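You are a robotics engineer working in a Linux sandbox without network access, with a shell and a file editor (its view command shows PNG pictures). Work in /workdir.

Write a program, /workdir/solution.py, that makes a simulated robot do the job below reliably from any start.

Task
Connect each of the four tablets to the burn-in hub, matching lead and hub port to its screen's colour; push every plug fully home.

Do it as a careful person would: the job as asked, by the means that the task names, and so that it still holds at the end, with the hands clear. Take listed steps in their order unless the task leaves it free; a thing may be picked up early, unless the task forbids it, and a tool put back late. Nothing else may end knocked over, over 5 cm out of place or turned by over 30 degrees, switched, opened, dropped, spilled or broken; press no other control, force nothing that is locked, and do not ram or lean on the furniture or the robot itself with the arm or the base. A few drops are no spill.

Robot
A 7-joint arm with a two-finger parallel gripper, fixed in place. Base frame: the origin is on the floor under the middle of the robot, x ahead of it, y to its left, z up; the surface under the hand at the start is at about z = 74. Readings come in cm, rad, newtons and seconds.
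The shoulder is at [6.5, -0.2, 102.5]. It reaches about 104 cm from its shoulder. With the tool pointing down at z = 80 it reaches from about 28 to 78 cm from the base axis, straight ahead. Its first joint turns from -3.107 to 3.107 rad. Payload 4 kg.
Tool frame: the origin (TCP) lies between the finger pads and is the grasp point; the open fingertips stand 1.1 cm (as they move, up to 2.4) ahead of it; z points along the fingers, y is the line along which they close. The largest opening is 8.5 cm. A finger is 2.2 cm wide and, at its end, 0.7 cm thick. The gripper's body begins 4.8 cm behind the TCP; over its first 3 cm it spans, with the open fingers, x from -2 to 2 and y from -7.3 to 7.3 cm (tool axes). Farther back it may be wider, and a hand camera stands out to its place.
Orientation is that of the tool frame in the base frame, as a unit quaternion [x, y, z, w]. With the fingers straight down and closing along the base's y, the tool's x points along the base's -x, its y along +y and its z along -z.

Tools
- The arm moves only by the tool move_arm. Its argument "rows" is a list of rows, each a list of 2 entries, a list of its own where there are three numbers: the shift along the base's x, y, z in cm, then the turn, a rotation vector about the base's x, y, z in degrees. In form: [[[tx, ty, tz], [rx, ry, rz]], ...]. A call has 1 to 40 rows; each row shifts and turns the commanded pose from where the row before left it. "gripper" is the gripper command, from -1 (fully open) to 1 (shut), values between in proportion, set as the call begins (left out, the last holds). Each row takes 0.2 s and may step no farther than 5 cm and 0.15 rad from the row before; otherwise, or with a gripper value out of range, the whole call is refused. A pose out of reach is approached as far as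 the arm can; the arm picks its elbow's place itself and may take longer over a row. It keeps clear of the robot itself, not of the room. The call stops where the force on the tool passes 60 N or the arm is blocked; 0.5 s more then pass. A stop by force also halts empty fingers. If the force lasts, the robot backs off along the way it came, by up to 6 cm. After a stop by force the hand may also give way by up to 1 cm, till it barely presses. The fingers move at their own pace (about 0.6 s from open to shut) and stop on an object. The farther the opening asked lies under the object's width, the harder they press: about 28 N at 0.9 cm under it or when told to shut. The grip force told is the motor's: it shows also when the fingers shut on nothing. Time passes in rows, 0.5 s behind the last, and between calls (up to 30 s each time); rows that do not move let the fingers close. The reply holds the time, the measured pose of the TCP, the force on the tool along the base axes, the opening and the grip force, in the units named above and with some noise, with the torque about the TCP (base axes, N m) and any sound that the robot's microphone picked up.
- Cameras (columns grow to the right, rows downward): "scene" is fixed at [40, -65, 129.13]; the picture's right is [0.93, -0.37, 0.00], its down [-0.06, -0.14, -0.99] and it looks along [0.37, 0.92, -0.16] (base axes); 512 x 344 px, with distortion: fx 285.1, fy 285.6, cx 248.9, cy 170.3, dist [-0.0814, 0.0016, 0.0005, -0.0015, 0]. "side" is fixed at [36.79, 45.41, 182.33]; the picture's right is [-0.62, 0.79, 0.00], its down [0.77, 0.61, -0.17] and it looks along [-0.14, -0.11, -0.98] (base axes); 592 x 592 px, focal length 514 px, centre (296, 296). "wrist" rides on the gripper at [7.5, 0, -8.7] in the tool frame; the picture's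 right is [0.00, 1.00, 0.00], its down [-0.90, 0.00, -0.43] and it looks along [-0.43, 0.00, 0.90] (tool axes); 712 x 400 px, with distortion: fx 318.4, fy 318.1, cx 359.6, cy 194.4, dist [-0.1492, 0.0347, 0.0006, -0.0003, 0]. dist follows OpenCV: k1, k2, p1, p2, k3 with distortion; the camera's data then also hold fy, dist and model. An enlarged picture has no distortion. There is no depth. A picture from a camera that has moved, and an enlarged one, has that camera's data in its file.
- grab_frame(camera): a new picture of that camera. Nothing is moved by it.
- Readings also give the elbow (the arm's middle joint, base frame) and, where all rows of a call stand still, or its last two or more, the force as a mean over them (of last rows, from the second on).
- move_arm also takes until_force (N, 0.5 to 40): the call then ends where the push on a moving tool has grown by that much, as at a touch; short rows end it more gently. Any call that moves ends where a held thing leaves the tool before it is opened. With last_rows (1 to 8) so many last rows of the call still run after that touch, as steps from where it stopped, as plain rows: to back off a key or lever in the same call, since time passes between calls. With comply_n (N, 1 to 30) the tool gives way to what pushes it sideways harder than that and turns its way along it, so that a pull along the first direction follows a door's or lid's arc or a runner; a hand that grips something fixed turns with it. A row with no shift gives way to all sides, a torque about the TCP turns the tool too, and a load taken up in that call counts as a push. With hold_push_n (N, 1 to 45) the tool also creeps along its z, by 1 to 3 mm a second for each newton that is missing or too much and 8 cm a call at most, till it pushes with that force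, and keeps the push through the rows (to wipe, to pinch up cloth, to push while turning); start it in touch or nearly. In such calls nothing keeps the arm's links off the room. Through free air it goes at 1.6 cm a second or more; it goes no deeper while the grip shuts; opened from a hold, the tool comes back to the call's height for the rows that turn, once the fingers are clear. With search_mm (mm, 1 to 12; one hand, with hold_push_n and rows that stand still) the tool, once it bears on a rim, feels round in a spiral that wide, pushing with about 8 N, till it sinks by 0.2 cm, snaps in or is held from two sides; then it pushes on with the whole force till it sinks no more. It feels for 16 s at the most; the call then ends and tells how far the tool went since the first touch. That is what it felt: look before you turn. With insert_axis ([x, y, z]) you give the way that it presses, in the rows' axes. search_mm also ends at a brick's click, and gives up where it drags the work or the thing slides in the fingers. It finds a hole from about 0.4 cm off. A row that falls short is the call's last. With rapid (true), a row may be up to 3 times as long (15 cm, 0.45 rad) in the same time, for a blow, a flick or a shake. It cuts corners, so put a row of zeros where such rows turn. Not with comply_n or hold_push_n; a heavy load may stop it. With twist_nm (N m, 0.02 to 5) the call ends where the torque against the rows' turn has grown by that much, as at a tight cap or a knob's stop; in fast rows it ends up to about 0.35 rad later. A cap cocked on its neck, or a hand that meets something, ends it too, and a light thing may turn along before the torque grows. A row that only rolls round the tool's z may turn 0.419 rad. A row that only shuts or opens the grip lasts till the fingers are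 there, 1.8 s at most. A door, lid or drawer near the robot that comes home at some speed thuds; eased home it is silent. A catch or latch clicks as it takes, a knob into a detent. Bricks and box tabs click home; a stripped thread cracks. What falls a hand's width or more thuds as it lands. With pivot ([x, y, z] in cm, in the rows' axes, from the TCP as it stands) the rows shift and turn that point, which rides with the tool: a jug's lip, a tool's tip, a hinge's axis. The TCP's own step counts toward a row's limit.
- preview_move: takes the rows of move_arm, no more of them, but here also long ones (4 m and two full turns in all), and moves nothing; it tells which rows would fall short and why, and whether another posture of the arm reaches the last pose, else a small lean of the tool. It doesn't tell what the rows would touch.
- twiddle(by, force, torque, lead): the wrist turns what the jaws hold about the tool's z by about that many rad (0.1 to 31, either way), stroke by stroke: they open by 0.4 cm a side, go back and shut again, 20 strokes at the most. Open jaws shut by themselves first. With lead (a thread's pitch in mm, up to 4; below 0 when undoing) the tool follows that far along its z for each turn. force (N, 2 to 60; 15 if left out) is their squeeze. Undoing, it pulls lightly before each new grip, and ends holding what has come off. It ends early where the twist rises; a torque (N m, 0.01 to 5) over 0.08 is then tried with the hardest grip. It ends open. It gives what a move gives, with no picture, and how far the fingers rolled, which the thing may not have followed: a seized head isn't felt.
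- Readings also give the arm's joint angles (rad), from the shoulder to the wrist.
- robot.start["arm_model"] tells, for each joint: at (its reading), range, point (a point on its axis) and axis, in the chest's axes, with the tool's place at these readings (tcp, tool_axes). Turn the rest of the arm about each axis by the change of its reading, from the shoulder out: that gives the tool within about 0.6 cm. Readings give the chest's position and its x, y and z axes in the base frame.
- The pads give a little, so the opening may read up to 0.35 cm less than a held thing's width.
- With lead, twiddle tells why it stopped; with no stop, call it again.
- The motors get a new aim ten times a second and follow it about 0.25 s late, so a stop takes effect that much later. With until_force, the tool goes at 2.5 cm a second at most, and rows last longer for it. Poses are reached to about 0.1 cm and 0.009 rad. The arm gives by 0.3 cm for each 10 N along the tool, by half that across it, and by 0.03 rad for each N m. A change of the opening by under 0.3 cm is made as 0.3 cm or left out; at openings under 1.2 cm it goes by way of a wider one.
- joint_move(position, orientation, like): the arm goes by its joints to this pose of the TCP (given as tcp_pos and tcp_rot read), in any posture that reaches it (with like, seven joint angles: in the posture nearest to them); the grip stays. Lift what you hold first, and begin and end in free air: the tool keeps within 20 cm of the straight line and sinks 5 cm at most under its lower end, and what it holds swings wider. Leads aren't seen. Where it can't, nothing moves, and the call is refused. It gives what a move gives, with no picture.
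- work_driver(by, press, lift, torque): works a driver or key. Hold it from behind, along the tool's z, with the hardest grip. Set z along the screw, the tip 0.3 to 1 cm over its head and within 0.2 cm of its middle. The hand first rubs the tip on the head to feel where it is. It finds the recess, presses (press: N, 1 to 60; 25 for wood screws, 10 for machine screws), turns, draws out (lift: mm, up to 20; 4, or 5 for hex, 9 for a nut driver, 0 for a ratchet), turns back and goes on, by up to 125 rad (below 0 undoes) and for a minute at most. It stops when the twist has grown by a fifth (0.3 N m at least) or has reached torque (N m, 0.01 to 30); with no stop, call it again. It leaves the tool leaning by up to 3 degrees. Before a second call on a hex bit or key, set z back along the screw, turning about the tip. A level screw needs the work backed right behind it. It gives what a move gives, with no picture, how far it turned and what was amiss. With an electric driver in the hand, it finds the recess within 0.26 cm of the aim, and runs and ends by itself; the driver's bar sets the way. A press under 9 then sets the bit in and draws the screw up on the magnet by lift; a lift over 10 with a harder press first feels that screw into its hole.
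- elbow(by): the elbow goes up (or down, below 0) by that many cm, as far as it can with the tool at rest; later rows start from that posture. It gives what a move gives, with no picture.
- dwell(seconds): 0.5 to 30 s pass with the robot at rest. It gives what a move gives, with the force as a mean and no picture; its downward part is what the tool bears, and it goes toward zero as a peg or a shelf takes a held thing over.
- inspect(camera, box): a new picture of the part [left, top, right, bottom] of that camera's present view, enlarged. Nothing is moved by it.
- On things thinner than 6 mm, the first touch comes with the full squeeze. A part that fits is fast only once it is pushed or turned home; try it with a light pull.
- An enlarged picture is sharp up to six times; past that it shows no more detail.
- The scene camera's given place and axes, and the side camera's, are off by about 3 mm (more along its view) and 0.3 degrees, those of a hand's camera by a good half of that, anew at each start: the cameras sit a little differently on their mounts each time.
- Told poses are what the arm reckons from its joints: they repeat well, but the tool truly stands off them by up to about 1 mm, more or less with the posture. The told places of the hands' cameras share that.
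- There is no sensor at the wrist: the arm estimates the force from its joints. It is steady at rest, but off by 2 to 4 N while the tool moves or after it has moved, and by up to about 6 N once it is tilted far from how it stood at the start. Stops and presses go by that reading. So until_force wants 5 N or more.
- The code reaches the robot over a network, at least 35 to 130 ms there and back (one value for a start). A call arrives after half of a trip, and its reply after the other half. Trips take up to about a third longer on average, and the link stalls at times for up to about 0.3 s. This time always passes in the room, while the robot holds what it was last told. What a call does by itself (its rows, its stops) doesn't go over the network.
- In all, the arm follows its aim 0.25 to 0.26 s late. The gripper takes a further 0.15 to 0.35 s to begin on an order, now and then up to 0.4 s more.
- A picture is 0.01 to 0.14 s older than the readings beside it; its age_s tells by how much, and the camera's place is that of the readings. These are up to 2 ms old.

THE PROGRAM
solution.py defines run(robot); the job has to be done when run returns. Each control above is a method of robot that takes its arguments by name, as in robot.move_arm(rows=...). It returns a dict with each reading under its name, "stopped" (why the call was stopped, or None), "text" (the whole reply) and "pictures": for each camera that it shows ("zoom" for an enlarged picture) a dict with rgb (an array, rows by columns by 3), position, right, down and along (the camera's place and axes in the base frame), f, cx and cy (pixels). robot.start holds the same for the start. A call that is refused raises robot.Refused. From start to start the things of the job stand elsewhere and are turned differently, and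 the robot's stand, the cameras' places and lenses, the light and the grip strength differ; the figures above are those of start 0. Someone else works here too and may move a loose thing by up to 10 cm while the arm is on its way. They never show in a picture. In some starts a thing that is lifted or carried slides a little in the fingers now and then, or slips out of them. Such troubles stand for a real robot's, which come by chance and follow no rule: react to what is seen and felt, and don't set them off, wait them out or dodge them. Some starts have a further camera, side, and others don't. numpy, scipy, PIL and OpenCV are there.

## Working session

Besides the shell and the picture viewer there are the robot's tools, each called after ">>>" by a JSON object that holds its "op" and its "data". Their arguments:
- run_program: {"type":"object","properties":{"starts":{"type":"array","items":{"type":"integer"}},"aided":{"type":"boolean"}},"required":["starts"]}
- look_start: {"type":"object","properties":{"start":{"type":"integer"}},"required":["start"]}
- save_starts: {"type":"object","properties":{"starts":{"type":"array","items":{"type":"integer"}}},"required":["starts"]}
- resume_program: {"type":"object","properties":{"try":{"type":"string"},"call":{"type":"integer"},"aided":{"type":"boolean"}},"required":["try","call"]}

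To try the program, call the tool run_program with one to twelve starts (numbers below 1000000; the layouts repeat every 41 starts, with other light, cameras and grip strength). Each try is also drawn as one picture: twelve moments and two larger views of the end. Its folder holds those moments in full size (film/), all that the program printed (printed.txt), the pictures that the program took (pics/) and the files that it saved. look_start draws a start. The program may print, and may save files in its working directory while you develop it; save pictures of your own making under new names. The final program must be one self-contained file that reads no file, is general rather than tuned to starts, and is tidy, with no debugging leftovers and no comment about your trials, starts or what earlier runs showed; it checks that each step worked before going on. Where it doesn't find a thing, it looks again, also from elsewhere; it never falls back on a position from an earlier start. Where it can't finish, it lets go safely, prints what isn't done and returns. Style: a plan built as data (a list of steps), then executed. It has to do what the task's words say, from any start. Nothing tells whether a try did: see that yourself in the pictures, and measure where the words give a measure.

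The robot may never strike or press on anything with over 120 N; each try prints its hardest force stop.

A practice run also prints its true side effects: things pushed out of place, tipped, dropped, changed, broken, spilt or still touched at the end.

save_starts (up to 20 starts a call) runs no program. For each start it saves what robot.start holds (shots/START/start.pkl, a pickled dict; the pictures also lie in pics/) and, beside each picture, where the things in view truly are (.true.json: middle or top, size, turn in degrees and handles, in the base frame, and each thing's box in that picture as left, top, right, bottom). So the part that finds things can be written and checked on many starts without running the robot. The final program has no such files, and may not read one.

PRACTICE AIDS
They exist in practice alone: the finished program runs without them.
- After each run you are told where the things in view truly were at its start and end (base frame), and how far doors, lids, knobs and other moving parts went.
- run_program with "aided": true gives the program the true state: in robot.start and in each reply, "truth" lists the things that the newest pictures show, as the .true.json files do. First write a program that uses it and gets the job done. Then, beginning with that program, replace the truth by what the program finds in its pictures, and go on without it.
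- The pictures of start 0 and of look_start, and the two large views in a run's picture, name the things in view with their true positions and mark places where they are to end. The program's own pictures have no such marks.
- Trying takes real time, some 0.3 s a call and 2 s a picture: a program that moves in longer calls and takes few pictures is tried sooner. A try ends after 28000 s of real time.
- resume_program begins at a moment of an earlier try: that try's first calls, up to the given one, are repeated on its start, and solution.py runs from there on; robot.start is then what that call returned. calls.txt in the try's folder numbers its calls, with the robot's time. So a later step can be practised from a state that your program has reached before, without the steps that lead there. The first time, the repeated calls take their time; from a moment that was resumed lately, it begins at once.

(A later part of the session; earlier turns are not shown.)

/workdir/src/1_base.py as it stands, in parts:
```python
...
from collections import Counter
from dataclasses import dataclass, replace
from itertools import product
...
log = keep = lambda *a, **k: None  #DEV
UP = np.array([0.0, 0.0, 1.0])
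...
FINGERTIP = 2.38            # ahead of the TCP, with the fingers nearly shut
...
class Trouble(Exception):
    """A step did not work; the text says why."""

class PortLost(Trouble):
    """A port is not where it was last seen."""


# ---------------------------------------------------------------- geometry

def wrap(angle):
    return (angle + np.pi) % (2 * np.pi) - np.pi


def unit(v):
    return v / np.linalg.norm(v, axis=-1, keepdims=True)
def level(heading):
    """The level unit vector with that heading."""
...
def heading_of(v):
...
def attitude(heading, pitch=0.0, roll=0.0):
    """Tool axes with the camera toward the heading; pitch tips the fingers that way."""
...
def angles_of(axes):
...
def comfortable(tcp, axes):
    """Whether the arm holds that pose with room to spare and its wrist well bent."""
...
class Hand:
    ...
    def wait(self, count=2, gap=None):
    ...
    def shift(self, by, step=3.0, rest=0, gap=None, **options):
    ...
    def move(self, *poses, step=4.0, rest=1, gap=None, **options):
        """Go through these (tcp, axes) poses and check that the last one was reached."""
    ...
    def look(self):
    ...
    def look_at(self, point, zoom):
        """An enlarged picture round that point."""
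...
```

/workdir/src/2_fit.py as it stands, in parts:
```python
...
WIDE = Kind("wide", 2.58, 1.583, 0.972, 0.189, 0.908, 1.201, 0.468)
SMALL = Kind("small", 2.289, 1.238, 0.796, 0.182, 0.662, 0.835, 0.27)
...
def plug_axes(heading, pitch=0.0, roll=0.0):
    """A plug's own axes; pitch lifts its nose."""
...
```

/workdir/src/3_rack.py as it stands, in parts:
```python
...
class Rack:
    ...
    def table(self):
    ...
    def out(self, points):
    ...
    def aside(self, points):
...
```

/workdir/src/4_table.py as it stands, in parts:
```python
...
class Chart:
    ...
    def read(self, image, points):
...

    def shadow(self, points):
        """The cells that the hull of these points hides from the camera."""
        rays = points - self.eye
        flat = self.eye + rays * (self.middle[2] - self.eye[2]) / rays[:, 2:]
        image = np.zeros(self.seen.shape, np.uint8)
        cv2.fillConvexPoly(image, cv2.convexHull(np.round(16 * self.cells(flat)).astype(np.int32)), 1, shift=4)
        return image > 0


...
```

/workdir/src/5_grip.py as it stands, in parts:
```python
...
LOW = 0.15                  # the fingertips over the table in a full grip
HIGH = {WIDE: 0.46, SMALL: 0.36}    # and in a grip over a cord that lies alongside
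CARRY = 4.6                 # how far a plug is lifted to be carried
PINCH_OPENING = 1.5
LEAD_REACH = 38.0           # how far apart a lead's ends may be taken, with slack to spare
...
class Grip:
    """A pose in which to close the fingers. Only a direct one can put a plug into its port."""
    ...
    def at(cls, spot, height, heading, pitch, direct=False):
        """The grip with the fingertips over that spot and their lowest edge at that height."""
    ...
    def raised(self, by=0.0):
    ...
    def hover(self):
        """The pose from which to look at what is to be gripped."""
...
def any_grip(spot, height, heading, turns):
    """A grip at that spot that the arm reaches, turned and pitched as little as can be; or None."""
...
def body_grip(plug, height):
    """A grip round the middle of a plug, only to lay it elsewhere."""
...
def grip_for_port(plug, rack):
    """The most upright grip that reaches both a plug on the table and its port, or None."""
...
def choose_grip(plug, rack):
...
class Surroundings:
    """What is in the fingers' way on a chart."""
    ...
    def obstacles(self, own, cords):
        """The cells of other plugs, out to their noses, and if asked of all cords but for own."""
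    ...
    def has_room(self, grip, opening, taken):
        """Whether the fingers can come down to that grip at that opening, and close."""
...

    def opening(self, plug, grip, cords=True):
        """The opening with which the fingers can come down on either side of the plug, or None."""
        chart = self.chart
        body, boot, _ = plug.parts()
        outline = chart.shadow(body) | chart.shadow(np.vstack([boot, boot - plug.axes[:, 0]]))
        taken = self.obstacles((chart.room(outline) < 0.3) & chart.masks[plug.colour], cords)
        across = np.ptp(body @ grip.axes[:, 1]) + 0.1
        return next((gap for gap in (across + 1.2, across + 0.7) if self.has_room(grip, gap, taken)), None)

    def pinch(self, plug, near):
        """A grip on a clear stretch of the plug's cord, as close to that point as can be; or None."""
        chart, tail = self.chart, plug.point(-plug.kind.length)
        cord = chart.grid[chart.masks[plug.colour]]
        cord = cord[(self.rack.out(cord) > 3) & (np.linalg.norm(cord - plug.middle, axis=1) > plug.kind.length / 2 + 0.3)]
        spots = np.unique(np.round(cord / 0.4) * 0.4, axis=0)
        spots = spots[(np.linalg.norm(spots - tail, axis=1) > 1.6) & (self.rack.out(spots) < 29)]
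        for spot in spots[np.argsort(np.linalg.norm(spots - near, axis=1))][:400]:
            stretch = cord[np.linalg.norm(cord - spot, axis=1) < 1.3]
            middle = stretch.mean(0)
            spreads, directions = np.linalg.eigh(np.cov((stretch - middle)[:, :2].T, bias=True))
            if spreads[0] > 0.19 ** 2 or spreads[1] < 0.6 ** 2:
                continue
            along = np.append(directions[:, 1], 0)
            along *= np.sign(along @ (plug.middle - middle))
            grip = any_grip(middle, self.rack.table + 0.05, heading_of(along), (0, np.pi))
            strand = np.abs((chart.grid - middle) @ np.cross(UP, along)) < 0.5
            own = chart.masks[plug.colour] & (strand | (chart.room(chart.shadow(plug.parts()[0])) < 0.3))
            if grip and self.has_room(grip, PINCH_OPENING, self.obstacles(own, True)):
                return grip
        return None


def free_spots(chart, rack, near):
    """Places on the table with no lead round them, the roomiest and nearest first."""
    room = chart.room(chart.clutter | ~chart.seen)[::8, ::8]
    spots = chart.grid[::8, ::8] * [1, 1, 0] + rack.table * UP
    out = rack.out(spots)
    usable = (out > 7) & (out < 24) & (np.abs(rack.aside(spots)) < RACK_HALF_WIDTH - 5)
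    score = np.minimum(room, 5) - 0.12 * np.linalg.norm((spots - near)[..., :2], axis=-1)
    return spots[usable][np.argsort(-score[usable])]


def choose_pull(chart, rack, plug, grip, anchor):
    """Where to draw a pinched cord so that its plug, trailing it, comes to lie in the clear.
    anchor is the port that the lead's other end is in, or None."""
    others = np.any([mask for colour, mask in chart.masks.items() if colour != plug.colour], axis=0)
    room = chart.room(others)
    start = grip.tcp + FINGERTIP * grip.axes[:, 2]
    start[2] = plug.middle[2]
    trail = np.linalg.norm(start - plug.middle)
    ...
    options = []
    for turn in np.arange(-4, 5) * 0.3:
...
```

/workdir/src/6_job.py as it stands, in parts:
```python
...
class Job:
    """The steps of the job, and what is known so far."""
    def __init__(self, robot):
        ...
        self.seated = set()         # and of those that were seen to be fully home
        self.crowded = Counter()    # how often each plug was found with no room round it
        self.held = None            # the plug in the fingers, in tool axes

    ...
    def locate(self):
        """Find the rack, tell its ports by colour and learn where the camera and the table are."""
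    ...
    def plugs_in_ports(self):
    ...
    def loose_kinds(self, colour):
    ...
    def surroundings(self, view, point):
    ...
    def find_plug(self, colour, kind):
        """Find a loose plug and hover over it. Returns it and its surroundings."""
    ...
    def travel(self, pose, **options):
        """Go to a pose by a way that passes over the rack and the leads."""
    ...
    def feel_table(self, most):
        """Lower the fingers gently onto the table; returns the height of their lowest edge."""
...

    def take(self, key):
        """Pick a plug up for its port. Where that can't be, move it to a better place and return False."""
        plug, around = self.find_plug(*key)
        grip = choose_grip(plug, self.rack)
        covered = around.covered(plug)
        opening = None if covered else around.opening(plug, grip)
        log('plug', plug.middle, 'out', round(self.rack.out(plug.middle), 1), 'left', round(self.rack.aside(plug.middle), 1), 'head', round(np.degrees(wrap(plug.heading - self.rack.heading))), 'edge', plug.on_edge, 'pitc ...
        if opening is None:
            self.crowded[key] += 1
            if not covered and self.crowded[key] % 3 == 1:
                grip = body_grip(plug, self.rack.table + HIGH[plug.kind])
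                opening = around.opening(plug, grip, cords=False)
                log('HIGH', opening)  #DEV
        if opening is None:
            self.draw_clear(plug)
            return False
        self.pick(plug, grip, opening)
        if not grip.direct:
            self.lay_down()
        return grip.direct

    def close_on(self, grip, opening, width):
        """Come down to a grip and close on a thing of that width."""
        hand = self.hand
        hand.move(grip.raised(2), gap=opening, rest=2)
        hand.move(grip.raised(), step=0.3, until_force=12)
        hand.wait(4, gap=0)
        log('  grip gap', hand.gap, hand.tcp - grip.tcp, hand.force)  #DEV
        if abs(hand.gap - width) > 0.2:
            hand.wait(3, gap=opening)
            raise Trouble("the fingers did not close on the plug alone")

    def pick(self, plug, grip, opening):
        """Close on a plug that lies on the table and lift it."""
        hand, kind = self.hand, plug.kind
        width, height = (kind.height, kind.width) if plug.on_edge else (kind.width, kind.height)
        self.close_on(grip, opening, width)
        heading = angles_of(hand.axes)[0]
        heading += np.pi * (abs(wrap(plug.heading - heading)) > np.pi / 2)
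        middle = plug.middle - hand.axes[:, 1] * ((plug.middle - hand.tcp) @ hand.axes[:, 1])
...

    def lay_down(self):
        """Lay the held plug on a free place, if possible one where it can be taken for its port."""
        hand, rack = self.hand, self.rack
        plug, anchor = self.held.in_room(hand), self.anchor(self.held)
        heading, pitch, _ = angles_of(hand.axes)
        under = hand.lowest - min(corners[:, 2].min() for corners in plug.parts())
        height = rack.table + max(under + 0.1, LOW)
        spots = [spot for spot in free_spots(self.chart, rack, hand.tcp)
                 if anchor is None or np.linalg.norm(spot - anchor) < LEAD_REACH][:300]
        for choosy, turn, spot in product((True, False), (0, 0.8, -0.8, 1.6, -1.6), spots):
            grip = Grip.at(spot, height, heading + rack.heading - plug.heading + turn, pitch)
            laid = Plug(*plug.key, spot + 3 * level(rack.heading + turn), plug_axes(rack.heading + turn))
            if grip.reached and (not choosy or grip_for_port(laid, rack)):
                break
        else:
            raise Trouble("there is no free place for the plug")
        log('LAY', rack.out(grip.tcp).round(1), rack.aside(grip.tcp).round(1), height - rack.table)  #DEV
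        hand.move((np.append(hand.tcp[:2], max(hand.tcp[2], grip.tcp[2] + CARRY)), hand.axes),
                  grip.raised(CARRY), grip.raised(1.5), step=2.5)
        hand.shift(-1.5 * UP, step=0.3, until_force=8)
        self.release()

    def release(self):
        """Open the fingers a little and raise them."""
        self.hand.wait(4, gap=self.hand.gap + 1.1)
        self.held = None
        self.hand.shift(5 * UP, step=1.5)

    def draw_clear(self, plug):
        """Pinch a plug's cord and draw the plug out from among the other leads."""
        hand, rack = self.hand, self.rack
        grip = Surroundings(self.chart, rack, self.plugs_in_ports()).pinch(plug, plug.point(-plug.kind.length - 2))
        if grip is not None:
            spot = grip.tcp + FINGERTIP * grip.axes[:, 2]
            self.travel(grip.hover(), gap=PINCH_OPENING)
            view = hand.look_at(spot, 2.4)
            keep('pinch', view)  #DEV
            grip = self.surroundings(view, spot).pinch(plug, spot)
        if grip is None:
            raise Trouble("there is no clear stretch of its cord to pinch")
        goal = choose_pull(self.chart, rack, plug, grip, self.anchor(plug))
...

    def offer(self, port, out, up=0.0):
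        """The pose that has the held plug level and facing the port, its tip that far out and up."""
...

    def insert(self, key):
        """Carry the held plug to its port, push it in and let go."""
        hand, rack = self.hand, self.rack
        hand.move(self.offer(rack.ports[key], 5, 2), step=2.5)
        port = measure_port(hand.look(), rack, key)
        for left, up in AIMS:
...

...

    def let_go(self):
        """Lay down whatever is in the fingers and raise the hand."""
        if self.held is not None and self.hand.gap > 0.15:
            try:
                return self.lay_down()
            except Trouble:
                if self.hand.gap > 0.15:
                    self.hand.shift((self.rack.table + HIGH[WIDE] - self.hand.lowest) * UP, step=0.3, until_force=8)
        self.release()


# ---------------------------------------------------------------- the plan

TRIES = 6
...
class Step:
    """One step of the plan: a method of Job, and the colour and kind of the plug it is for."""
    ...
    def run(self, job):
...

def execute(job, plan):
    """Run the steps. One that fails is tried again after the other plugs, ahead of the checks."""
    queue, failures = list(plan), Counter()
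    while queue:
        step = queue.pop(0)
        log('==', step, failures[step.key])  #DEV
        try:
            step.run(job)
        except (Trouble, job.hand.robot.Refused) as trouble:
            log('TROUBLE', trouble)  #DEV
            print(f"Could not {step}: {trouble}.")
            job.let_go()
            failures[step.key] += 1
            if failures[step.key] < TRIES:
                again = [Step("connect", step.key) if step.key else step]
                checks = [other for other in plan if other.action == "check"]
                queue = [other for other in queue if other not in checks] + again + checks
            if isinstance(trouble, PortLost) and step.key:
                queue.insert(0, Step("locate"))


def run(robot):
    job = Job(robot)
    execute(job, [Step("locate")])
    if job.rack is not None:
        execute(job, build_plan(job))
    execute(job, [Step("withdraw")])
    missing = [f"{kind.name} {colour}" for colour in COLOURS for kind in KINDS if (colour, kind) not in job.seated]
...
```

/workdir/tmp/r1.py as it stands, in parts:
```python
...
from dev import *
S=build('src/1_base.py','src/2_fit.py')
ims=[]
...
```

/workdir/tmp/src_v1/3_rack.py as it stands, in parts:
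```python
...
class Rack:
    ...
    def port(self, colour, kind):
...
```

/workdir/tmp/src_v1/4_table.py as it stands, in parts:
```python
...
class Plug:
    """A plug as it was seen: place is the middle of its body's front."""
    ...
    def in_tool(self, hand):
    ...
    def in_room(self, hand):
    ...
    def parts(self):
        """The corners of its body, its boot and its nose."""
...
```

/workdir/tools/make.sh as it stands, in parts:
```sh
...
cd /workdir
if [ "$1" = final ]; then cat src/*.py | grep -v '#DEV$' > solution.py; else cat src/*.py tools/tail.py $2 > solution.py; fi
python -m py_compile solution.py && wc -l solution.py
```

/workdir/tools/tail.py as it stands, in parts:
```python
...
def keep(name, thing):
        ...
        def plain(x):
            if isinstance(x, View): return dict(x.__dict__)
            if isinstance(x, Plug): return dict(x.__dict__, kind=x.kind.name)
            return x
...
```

View /workdir/tmp/a.png

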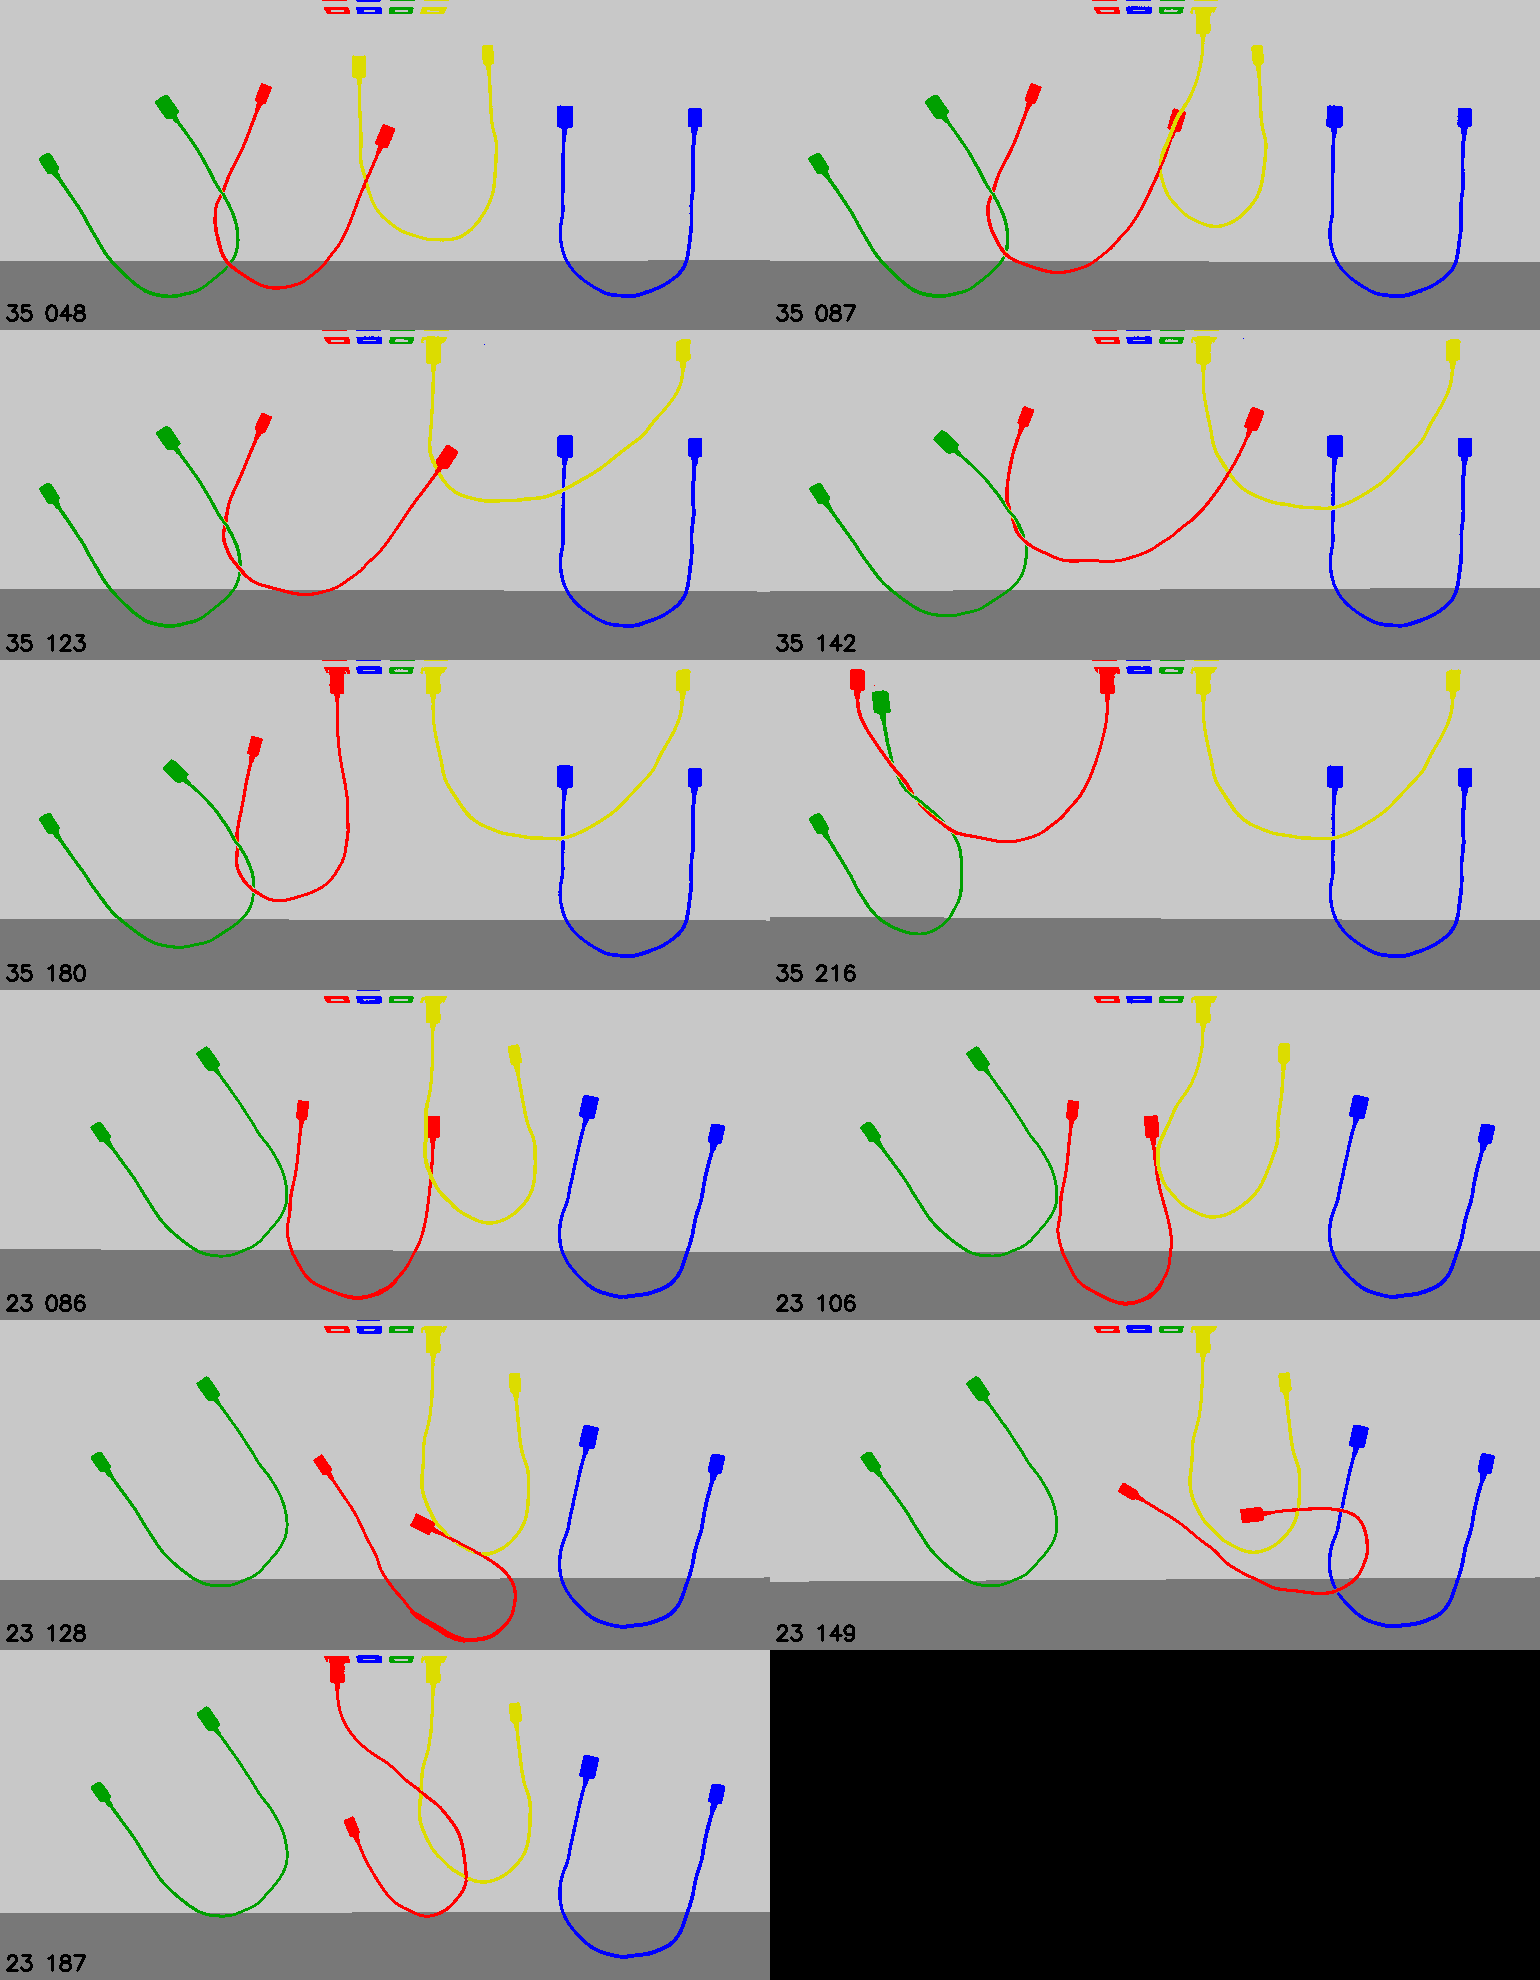

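```bash
cd /workdir && cp -r src tmp/src_v2 && python - <<'E'
def sub(f,a,b,n=1):
    s=open(f).read(); assert s.count(a)>=1,(f,a); s=s.replace(a,b) if n==0 else s.replace(a,b,n); open(f,'w').write(s)
sub('src/1_base.py','''class PortLost(Trouble):
    """A port is not where it was last seen."""
''','''class PortLost(Trouble):
    """A port is not where it was last seen."""


class Buried(Trouble):
    """Leads of these colours lie over a plug or its cord and are better moved first."""

    def __init__(self, colours):
        super().__init__(f"it lies under the {' and '.join(colours)} lead")
        self.colours = colours
''')
sub('src/4_table.py','''    def shadow(self, points):''','''    def distances(self, point):
        return np.linalg.norm((self.grid - point)[..., :2], axis=-1)

    def shadow(self, points):''')
open('src/4_table.py','a').write('''

def leads_over(chart, plug):
    """The colours of the leads that lie against a plug or cross over its cord near it."""
    distances = chart.distances(plug.middle)
    pieces, _ = ndimage.label(chart.masks[plug.colour], np.ones((3, 3)))
    uncut = np.isin(pieces, pieces[distances < 0.8]) & (pieces > 0)
    near = distances < 1.8
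    if uncut.any() and distances[uncut].max() < 14:
        near |= chart.distances(chart.grid[uncut][np.argmax(distances[uncut])]) < 0.7
    return [colour for colour, mask in chart.masks.items() if colour != plug.colour and (mask & near).any()]


def trace_cord(chart, plug):
    """Points about a cm apart from a plug's middle along its cord, as far as it can be followed."""
    cord, way, hidden = chart.grid[chart.masks[plug.colour]], -level(plug.heading), 0
    points = [np.append(plug.middle[:2], chart.middle[2]) + along * way for along in range(3)]
    while len(points) < 28 and hidden < 8:
        ahead = points[-1] + way
        near = cord[np.linalg.norm(cord - ahead, axis=1) < 0.7 + 0.15 * hidden]
        hidden = 0 if len(near) else hidden + 1
        points.append(ahead if hidden else near.mean(0))
        way = unit(0.5 * way + points[-1] - points[-2])
    return np.array(points)
''')
s=open('src/5_grip.py').read()
i=s.index('    def pinch(self'); j=s.index('def free_spots'); k=s.index('def choose_pull')
s=s[:i]+'''    def pinch(self, plug, spot):
        """A grip on the plug's cord at that spot, or None if it isn't straight and clear there."""
        chart = self.chart
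        stretch = chart.grid[chart.masks[plug.colour] & (chart.distances(spot) < 1.3)]
        if len(stretch) * chart.step ** 2 < 0.4 or not 3 < self.rack.out(spot) < 29:
            return None
        middle = stretch.mean(0)
        spreads, directions = np.linalg.eigh(np.cov((stretch - middle)[:, :2].T))
        if spreads[0] > 0.19 ** 2 or spreads[1] < 0.6 ** 2:
            return None
        along = np.append(directions[:, 1], 0)
        along *= np.sign(along @ (plug.middle - middle))
        grip = any_grip(middle, self.rack.table + 0.05, heading_of(along), (0, np.pi))
        strand = np.abs((chart.grid - middle) @ np.cross(UP, along)) < 0.5
        own = chart.masks[plug.colour] & (strand | (chart.distances(plug.middle) < 2))
        return grip if grip and self.has_room(grip, PINCH_OPENING, self.obstacles(own, True)) else None


'''+s[j:k]+'''def choose_pull(chart, rack, cord, grip, anchor):
    """Where to draw a pinched cord so that its plug, trailing it, comes to lie in the clear.
    cord runs from the plug to the pinch; anchor is where the lead is plugged in, or None."""
    room = chart.room(chart.clutter & np.all([chart.distances(point) > 1.1 for point in cord], axis=0))
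    links = np.linalg.norm(np.diff(cord, axis=0), axis=1)
    reach = np.inf if anchor is None else max(LEAD_REACH - links.sum(), np.linalg.norm(cord[-1] - anchor))
    away, (heading, pitch, _) = heading_of(cord[-1] - cord[-3]), angles_of(grip.axes)
    options = []
    for turn in np.arange(-5, 6) * 0.3:
        chain = cord.copy()
        for length in range(1, 21):
            chain[-1] += level(away + turn)
            for i in reversed(range(len(links))):
                chain[i] = chain[i + 1] + links[i] * unit(chain[i] - chain[i + 1])
            goal = Grip.at(chain[-1], rack.table + 0.3, heading + wrap(heading_of(chain[-1] - chain[-3]) - away), pitch)
            if not (4 < rack.out(chain[-1]) < 30 and comfortable(*goal.raised())):
                break
            slack = anchor is None or np.linalg.norm(chain[-1] - anchor) < reach
            if slack and np.linalg.norm(chain[0] - cord[0]) > 2.5 and 5 < rack.out(chain[0]) < 25:
                options.append((min(chart.read(room, chain[0])[0], 4) - 0.08 * length - 0.3 * abs(turn), goal))
    return max(options, key=lambda option: option[0])[1] if options else None
'''
open('src/5_grip.py','w').write(s)
sub('src/5_grip.py','''    def opening(self, plug, grip, cords=True):''','''    def overhung(self, plug):
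        """Whether the plug lies where the cords of seated plugs are still off the table."""
        return any(np.linalg.norm(other.place - plug.middle) < 11.5 for other in self.seated)

    def opening(self, plug, grip, cords=True):''')

s=open('src/6_job.py').read()
i=s.index('    def take(self'); j=s.index('    def close_on')
s=s[:i]+'''    def take(self, key):
        """Pick a plug up for its port. Where that can't be, move it to a better place and return False."""
        plug, around = self.find_plug(*key)
        over = [colour for colour in leads_over(self.chart, plug) if self.loose_kinds(colour)]
        if over and key not in self.put_off:
            self.put_off.add(key)
            raise Buried(over)
        grip = choose_grip(plug, self.rack)
        covered = around.covered(plug)
        opening = None if covered else around.opening(plug, grip)
        log('plug', plug.middle, 'out', round(self.rack.out(plug.middle), 1), 'left', round(self.rack.aside(plug.middle), 1), 'head', round(np.degrees(wrap(plug.heading - self.rack.heading))), 'edge', plug.on_edge, 'pitch', angles_of(grip.axes)[1].round(2), 'direct', grip.direct, 'covered', covered, opening and round(opening, 1))  #DEV
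        if opening is None or plug.on_edge:
            self.awkward[key] += 1
        if opening is None and not covered and not around.overhung(plug) and self.awkward[key] % 2:
            grip = body_grip(plug, self.rack.table + HIGH[plug.kind])
            opening = around.opening(plug, grip, cords=False)
            log('HIGH', opening)  #DEV
        if opening is None:
            self.draw_clear(plug)
        elif plug.on_edge:
            self.tip_over(plug, (-1) ** self.awkward[key])
        else:
            self.pick(plug, grip, opening)
            if grip.direct:
                return True
            self.lay_down()
        return False

    def tip_over(self, plug, side):
        """Nudge a plug that stands on its edge to that side, so that it falls flat."""
        hand, grip = self.hand, body_grip(plug, self.rack.table + 0.7 * plug.kind.width)
        way = side * level(plug.heading + np.pi / 2)
        grip = replace(grip, tcp=grip.tcp - 1.8 * way)
        log('TIP', side)  #DEV
        hand.move(grip.raised(2), gap=0, rest=3)
        hand.move(grip.raised(), (grip.tcp + 2 * way, grip.axes), step=0.3, until_force=8)
        self.release()

'''+s[j:]
i=s.index('    def pick(self'); j=s.index('    def lay_down')
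s=s[:i]+'''    def carry(self, *poses):
        """Move with something in the fingers; where its cord catches, go back and set it down."""
        hand = self.hand
        start = hand.tcp, hand.axes
        try:
            hand.move(*poses, step=1.0, until_force=12)
        except Trouble:
            if hand.gap > 0.15:
                hand.move(start, step=1.5)
                self.set_down()
            raise

    def pick(self, plug, grip, opening):
        """Close on a plug that lies on the table and lift it."""
        hand, kind = self.hand, plug.kind
        self.close_on(grip, opening, kind.width)
        heading = angles_of(hand.axes)[0]
        heading += np.pi * (abs(wrap(plug.heading - heading)) > np.pi / 2)
        middle = plug.middle - hand.axes[:, 1] * ((plug.middle - hand.tcp) @ hand.axes[:, 1])
        middle[2] = self.rack.table + kind.height / 2 - 0.03
        self.held = replace(plug, place=middle + kind.length / 2 * level(heading),
                            axes=plug_axes(heading)).in_tool(hand)
        self.carry((hand.tcp + CARRY * UP, hand.axes))

'''+s[j:]
i=s.index('    def lay_down'); j=s.index('    def offer')
s=s[:i]+'''    def lay_down(self):
        """Lay the held plug on a free place, if possible one where it can be taken for its port."""
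        hand, rack = self.hand, self.rack
        plug, anchor = self.held.in_room(hand), self.anchor(self.held)
        heading, pitch, _ = angles_of(hand.axes)
        spots = [spot for spot in free_spots(self.chart, rack, hand.tcp)
                 if anchor is None or np.linalg.norm(spot - anchor) < LEAD_REACH][:300]
        for choosy, turn, spot in product((True, False), (0, 0.8, -0.8, 1.6, -1.6), spots):
            grip = Grip.at(spot, rack.table + LOW, heading + rack.heading - plug.heading + turn, pitch)
            laid = (Plug(*plug.key, spot + along * level(rack.heading + turn), plug_axes(rack.heading + turn))
                    for along in (-1, 3))
            if grip.reached and (not choosy or all(grip_for_port(there, rack) for there in laid)):
                log('LAY', rack.out(grip.tcp).round(1), rack.aside(grip.tcp).round(1), choosy, turn)  #DEV
                self.carry((np.append(hand.tcp[:2], max(hand.tcp[2], grip.tcp[2] + CARRY)), hand.axes),
                           grip.raised(CARRY))
                break
        self.set_down()

    def set_down(self):
        """Lower what is held to the table and let go."""
        hand = self.hand
        lowest = hand.lowest - 0.1
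        if self.held is not None:
            lowest = min(lowest, np.vstack(self.held.in_room(hand).parts())[:, 2].min())
        hand.shift(min(self.rack.table + 0.1 - lowest, 0) * UP, step=0.3, until_force=8)
        self.release()

    def release(self):
        """Open the fingers a little and raise them."""
        self.hand.wait(4, gap=self.hand.gap + 1.1)
        self.held = None
        self.hand.shift(5 * UP, step=1.5)

    def draw_clear(self, plug):
        """Pinch a plug's cord, as near the plug as can be, and draw it out from among the leads."""
        hand, rack = self.hand, self.rack
        cord, around = trace_cord(self.chart, plug), Surroundings(self.chart, rack, self.plugs_in_ports())
        keep('cord', (self.chart, plug, cord))  #DEV
        for count in range(4, len(cord)):
            spot = cord[count - 1]
            grip = around.pinch(plug, spot)
            goal = grip and choose_pull(self.chart, rack, cord[:count], grip, self.anchor(plug))
            if goal:
                self.travel(grip.hover(), gap=PINCH_OPENING)
                grip = self.surroundings(hand.look_at(spot, 2.4), spot).pinch(plug, spot)
                if grip:
                    break
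        else:
            raise Trouble("there is no clear stretch of its cord to draw it by")
        log('DRAW', count, 'from', (grip.tcp - plug.middle) @ plug_axes(plug.heading), 'by', (goal.tcp - grip.tcp) @ plug_axes(plug.heading))  #DEV
        hand.move(grip.raised(2), grip.raised(0.7), step=1.5)
        if self.feel_table(1.2) > rack.table + 0.25:
            raise Trouble("the fingers came down on something")
        hand.shift(0.08 * UP)
        hand.wait(5, gap=0)
        log('  pinch gap', hand.gap)  #DEV
        if not 0.08 < hand.gap < 0.45:
            raise Trouble("the fingers did not close on the cord alone")
        self.carry(grip.raised(1.2), goal.raised(1.0), goal.raised())
        self.release()

'''+s[j:]
i=s.index('    def let_go'); j=s.index('# ---------------------------------------------------------------- the plan')
s=s[:i]+'''    def let_go(self):
        """Lay down whatever is in the fingers and raise the hand."""
        if self.held is not None and self.hand.gap > 0.15:
            with suppress(Trouble):
                return self.lay_down()
        self.release()


'''+s[j:]
s=s.replace('''        hand.move(self.offer(rack.ports[key], 5, 2), step=2.5)
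''','''        self.carry(self.offer(rack.ports[key], 5, 2))
''').replace('''        self.crowded = Counter()    # how often each plug was found with no room round it
''','''        self.put_off = set()        # and of those that have waited for another lead once
        self.awkward = Counter()    # how often each plug was found crowded or on its edge
''')
i=s.index('def execute'); j=s.index('def run(robot)')
s=s[:i]+'''def execute(job, plan):
    """Run the steps. A buried plug waits for the leads over it; one that fails is tried again
    after the other plugs, and then all are checked anew."""
    queue, failures = list(plan), Counter()
    checks = [step for step in plan if step.action == "check"]
    while queue:
        step = queue.pop(0)
        log('==', step, failures[step.key])  #DEV
        try:
            step.run(job)
        except Buried as buried:
            log('BURIED', buried)  #DEV
            ahead = [i for i, other in enumerate(queue) if other not in checks and other.key[0] in buried.colours]
            queue.insert(max(ahead, default=-1) + 1, step)
        except (Trouble, job.hand.robot.Refused) as trouble:
            log('TROUBLE', trouble)  #DEV
            print(f"Could not {step}: {trouble}.")
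            job.let_go()
            failures[step.key] += 1
            if failures[step.key] < TRIES:
                again = Step("connect", step.key) if step.key else step
                queue = [other for other in queue if other not in checks] + [again] + checks
            if isinstance(trouble, PortLost) and step.key:
                queue.insert(0, Step("locate"))


'''+s[j:]
s=s.replace("if other not in checks and other.key[0] in buried.colours]","if other.action == \"connect\" and other.key[0] in buried.colours]")
open('src/6_job.py','w').write(s)
sub('src/1_base.py','from dataclasses import','from contextlib import suppress\nfrom dataclasses import')
sub('tools/tail.py',"""            if isinstance(x, Plug)""","""            if isinstance(x, Chart): return dict(middle=x.middle, step=x.step, eye=x.eye, directions=x.directions, masks={k: np.packbits(v) for k, v in x.masks.items()}, shape=x.seen.shape)
            if isinstance(x, Plug)""")
E
cat > tmp/exp_edge.py <<'E'

def _run(robot):
    job = Job(robot); job.locate(); hand = job.hand; rack = job.rack
    for key, roll in ((('blue', WIDE), 0.9), (('green', SMALL), 0.9)):
        for rep in range(2):
            plug, around = job.find_plug(*key)
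            log('EXP', key[0], rep, plug.on_edge, plug.middle, np.degrees(np.arctan2(*plug.axes[2, 1:])))
            if plug.on_edge:
                job.tip_over(plug, -1); continue
            grip = body_grip(plug, rack.table + 0.15)
            job.pick(plug, grip, plug.kind.width + 1.2)
            h, p, r = angles_of(hand.axes)
            tip = hand.tcp + FINGERTIP * hand.axes[:, 2]
            axes = attitude(h, p, roll + 0.15)
            hand.move((tip - FINGERTIP * axes[:, 2], axes))
            hand.shift((rack.table + 0.9 - hand.lowest) * UP, step=0.3, until_force=8)
            keep('rolled', hand.look())
            hand.wait(5, gap=hand.gap + 1.0); job.held = None
            hand.shift(-3 * hand.axes[:, 2], step=0.3); hand.shift(8 * UP)
            keep('dropped', hand.look())
    execute(job, [Step('connect', ('blue', WIDE)), Step('connect', ('green', SMALL))])
    print(job.seated)
E
tools/make.sh dev tmp/exp_edge.py
```

```text
1530 solution.py
```

>>> {"op": "run_program", "data": {"starts": [9]}}

```text
start 9: the program ran to its end; ended at 281 s after 200 calls; force stops 0; side effects: none; picture: runs/014_start9/film.png
truly, at the start (base frame, cm): red lead middle [34.0, 2.2, 74.2]; wide red plug middle [49.5, -0.8, 74.4], turned -71.0 degrees; small red plug middle [44.5, 13.9, 74.4], turned -71.0 degrees; green lead middle [34.2, 20.3, 74.2]; wide green plug middle [49.9, 20.8, 74.4], turned -58.0 degrees; small green plug middle [41.7, 34.1, 74.4], turned -58.0 degrees; blue lead middle [28.5, -26.8, 74.2]; wide blue plug middle [44.2, -27.8, 74.4], turned -123.0 degrees; small blue plug middle [35.7, -40.9, 74.4], turned -123.0 degrees; yellow lead middle [37.5, -22.8, 74.2]; wide yellow plug middle [51.2, -15.0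, 74.4], turned -90.0 degrees; small yellow plug middle [51.2, -30.6, 74.4], turned -90.0 degrees; red screen tablet middle [68.3, 26.5, 77.1], turned -90.0 degrees; green screen tablet middle [68.3, 10.5, 77.1], turned -90.0 degrees
truly, at the end (base frame, cm): red lead middle [34.0, 2.2, 74.2]; wide red plug middle [49.5, -0.8, 74.4], turned -71.0 degrees; small red plug middle [44.5, 13.9, 74.4], turned -71.0 degrees; green lead middle [40.8, 15.1, 74.8]; wide green plug middle [49.9, 20.8, 74.4], turned -57.0 degrees; small green plug middle [55.7, 10.5, 77.1], turned -90.0 degrees; blue lead middle [36.7, -18.2, 74.7]; wide blue plug middle [55.7, -5.2, 77.1], turned -90.0 degrees; small blue plug middle [35.6, -40.2, 74.4], turned -156.0 degrees; yellow lead middle [37.8, -22.5, 74.2]; wide yellow plug middle [51.3, -15.0, 74.4], turned -93.0 degrees; small yellow plug middle [51.2, -30.6, 74.4], turned -90.0 degrees; green screen tablet middle [68.3, 10.5, 77.1], turned -90.0 degrees; burn-in hub middle [62.5, -7.0, 77.1], turned -90.0 degrees; red screen tablet middle [68.3, 26.5, 77.1], turned -90.0 degrees; blue screen tablet middle [68.3, -24.5, 77.1], turned -90.0 degrees
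{('blue', Kind(name='wide', length=2.58, width=1.583, height=0.972, rounding=0.189, nose=0.908, nose_width=1.201, nose_height=0.468)), ('green', Kind(name='small', length=2.289, width=1.238, height=0.796, rounding=0.182, nose=0.662, nose_width=0.835, nose_height=0.27))}
```

```bash
cd /workdir && grep -E "EXP|TIP|LAY|TROUBLE|stopped|heard|plug \[|CHECK|match" runs/014_start9/log.txt | cut -c1-190; python - <<'E'
import cv2,glob,numpy as np
fs=sorted(glob.glob('/workdir/runs/014_start9/hover*.png')+glob.glob('/workdir/runs/014_start9/rolled*.png'),key=lambda f:f[-7:])
ims=[]
for f in fs:
    a=cv2.resize(cv2.imread(f),(712,400))[50:350,180:530].copy(); cv2.putText(a,f.split('/')[-1],(5,20),0,0.6,(255,255,255),2); ims.append(a)
while len(ims)%4: ims.append(ims[0]*0)
cv2.imwrite('/workdir/tmp/a.png',np.vstack([np.hstack(ims[i:i+4]) for i in range(0,len(ims),4)]))
E
```

```text
[ 27    43]     stopped: stopped in row 19: the force on the tool changed by as much as was asked; the commanded pose now lies on the row's line, as far along as the tool got
[ 36    46]   match blue [('wide', False, 4.93, 1.0), ('wide', True, 4.36, 0.79), ('small', False, 4.09, 0.49), ('small', True, 3.48, 0.6)]
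[ 37    46]   match blue [('small', False, 3.92, 1.0), ('small', True, 3.92, 0.86)]
[ 39    53]   match blue [('wide', False, 4.31, 1.0), ('wide', True, 3.09, 0.45), ('small', False, 3.47, 0.48), ('small', True, 2.41, 0.46)]
[ 39    53] EXP blue 0 False [ 43.734 -27.579  74.51 ] -0.34200486517101786
[ 60    80]   match blue [('wide', False, 5.02, 1.0), ('wide', True, 4.26, 0.79), ('small', False, 4.06, 0.52), ('small', True, 3.45, 0.6)]
[ 61    80]   match blue [('small', False, 3.93, 1.0), ('small', True, 3.96, 0.85)]
[ 63    87]   match blue [('wide', False, 4.41, 1.0), ('wide', True, 3.05, 0.6), ('small', False, 3.5, 0.48), ('small', True, 2.42, 0.46)]
[ 63    87] EXP blue 1 False [ 44.097 -27.063  74.513] -0.7831183070662495
[ 84   113]   match green [('wide', False, 5.22, 0.84), ('wide', True, 4.5, 0.73), ('small', False, 4.36, 0.38), ('small', True, 3.74, 0.27)]
[ 85   113]   match green [('small', False, 4.11, 0.64), ('small', True, 4.08, 0.48)]
[ 87   121]   match green [('wide', True, 2.65, 0.42), ('small', False, 3.1, 1.0), ('small', True, 2.28, 0.45)]
[ 87   121] EXP green 0 False [41.401 33.878 74.629] 0.2924630206479956
[108   150]   match green [('wide', False, 5.2, 0.83), ('wide', True, 4.49, 0.61), ('small', False, 4.35, 0.46), ('small', True, 3.78, 0.41)]
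[109   150]   match green [('small', False, 4.07, 0.64), ('small', True, 4.14, 0.48)]
[111   157]   match green [('wide', True, 2.66, 0.71), ('small', False, 3.18, 1.0), ('small', True, 2.3, 0.46)]
[111   157] EXP green 1 False [41.222 34.229 74.66 ] -0.898929442134737
[132   186]   match blue [('wide', False, 5.0, 1.0), ('wide', True, 4.26, 0.8), ('small', False, 4.06, 0.49), ('small', True, 3.44, 0.6)]
[133   186]   match blue [('small', False, 3.95, 1.0), ('small', True, 3.94, 0.86)]
[135   193]   match blue [('wide', False, 4.5, 1.0), ('wide', True, 3.02, 0.45), ('small', False, 3.49, 0.48), ('small', True, 2.47, 0.46)]
[135   193] plug [ 44.467 -26.598  74.505] out 11.9 left -19.9 head -30 edge False pitch -0.0 direct True covered False 2.8
[155   224]     heard : snap
[162   231] CHECK blue wide [0.019 0.013 0.091] 0.02 0.9
[170   234]   match green [('wide', False, 5.17, 0.85), ('wide', True, 4.47, 0.6), ('small', False, 4.35, 0.49), ('small', True, 3.75, 0.31)]
[171   234]   match green [('small', False, 4.1, 0.64), ('small', True, 4.14, 0.48)]
[173   241]   match green [('wide', True, 2.66, 0.7), ('small', False, 3.18, 1.0), ('small', True, 2.26, 0.99)]
[173   241] plug [41.073 34.536 74.589] out 15.4 left 41.2 head 31 edge False pitch -0.0 direct True covered False 2.4
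[193   274]     heard : snap
[200   281] CHECK green small [0.013 0.013 0.077] -0.05 1.0
```

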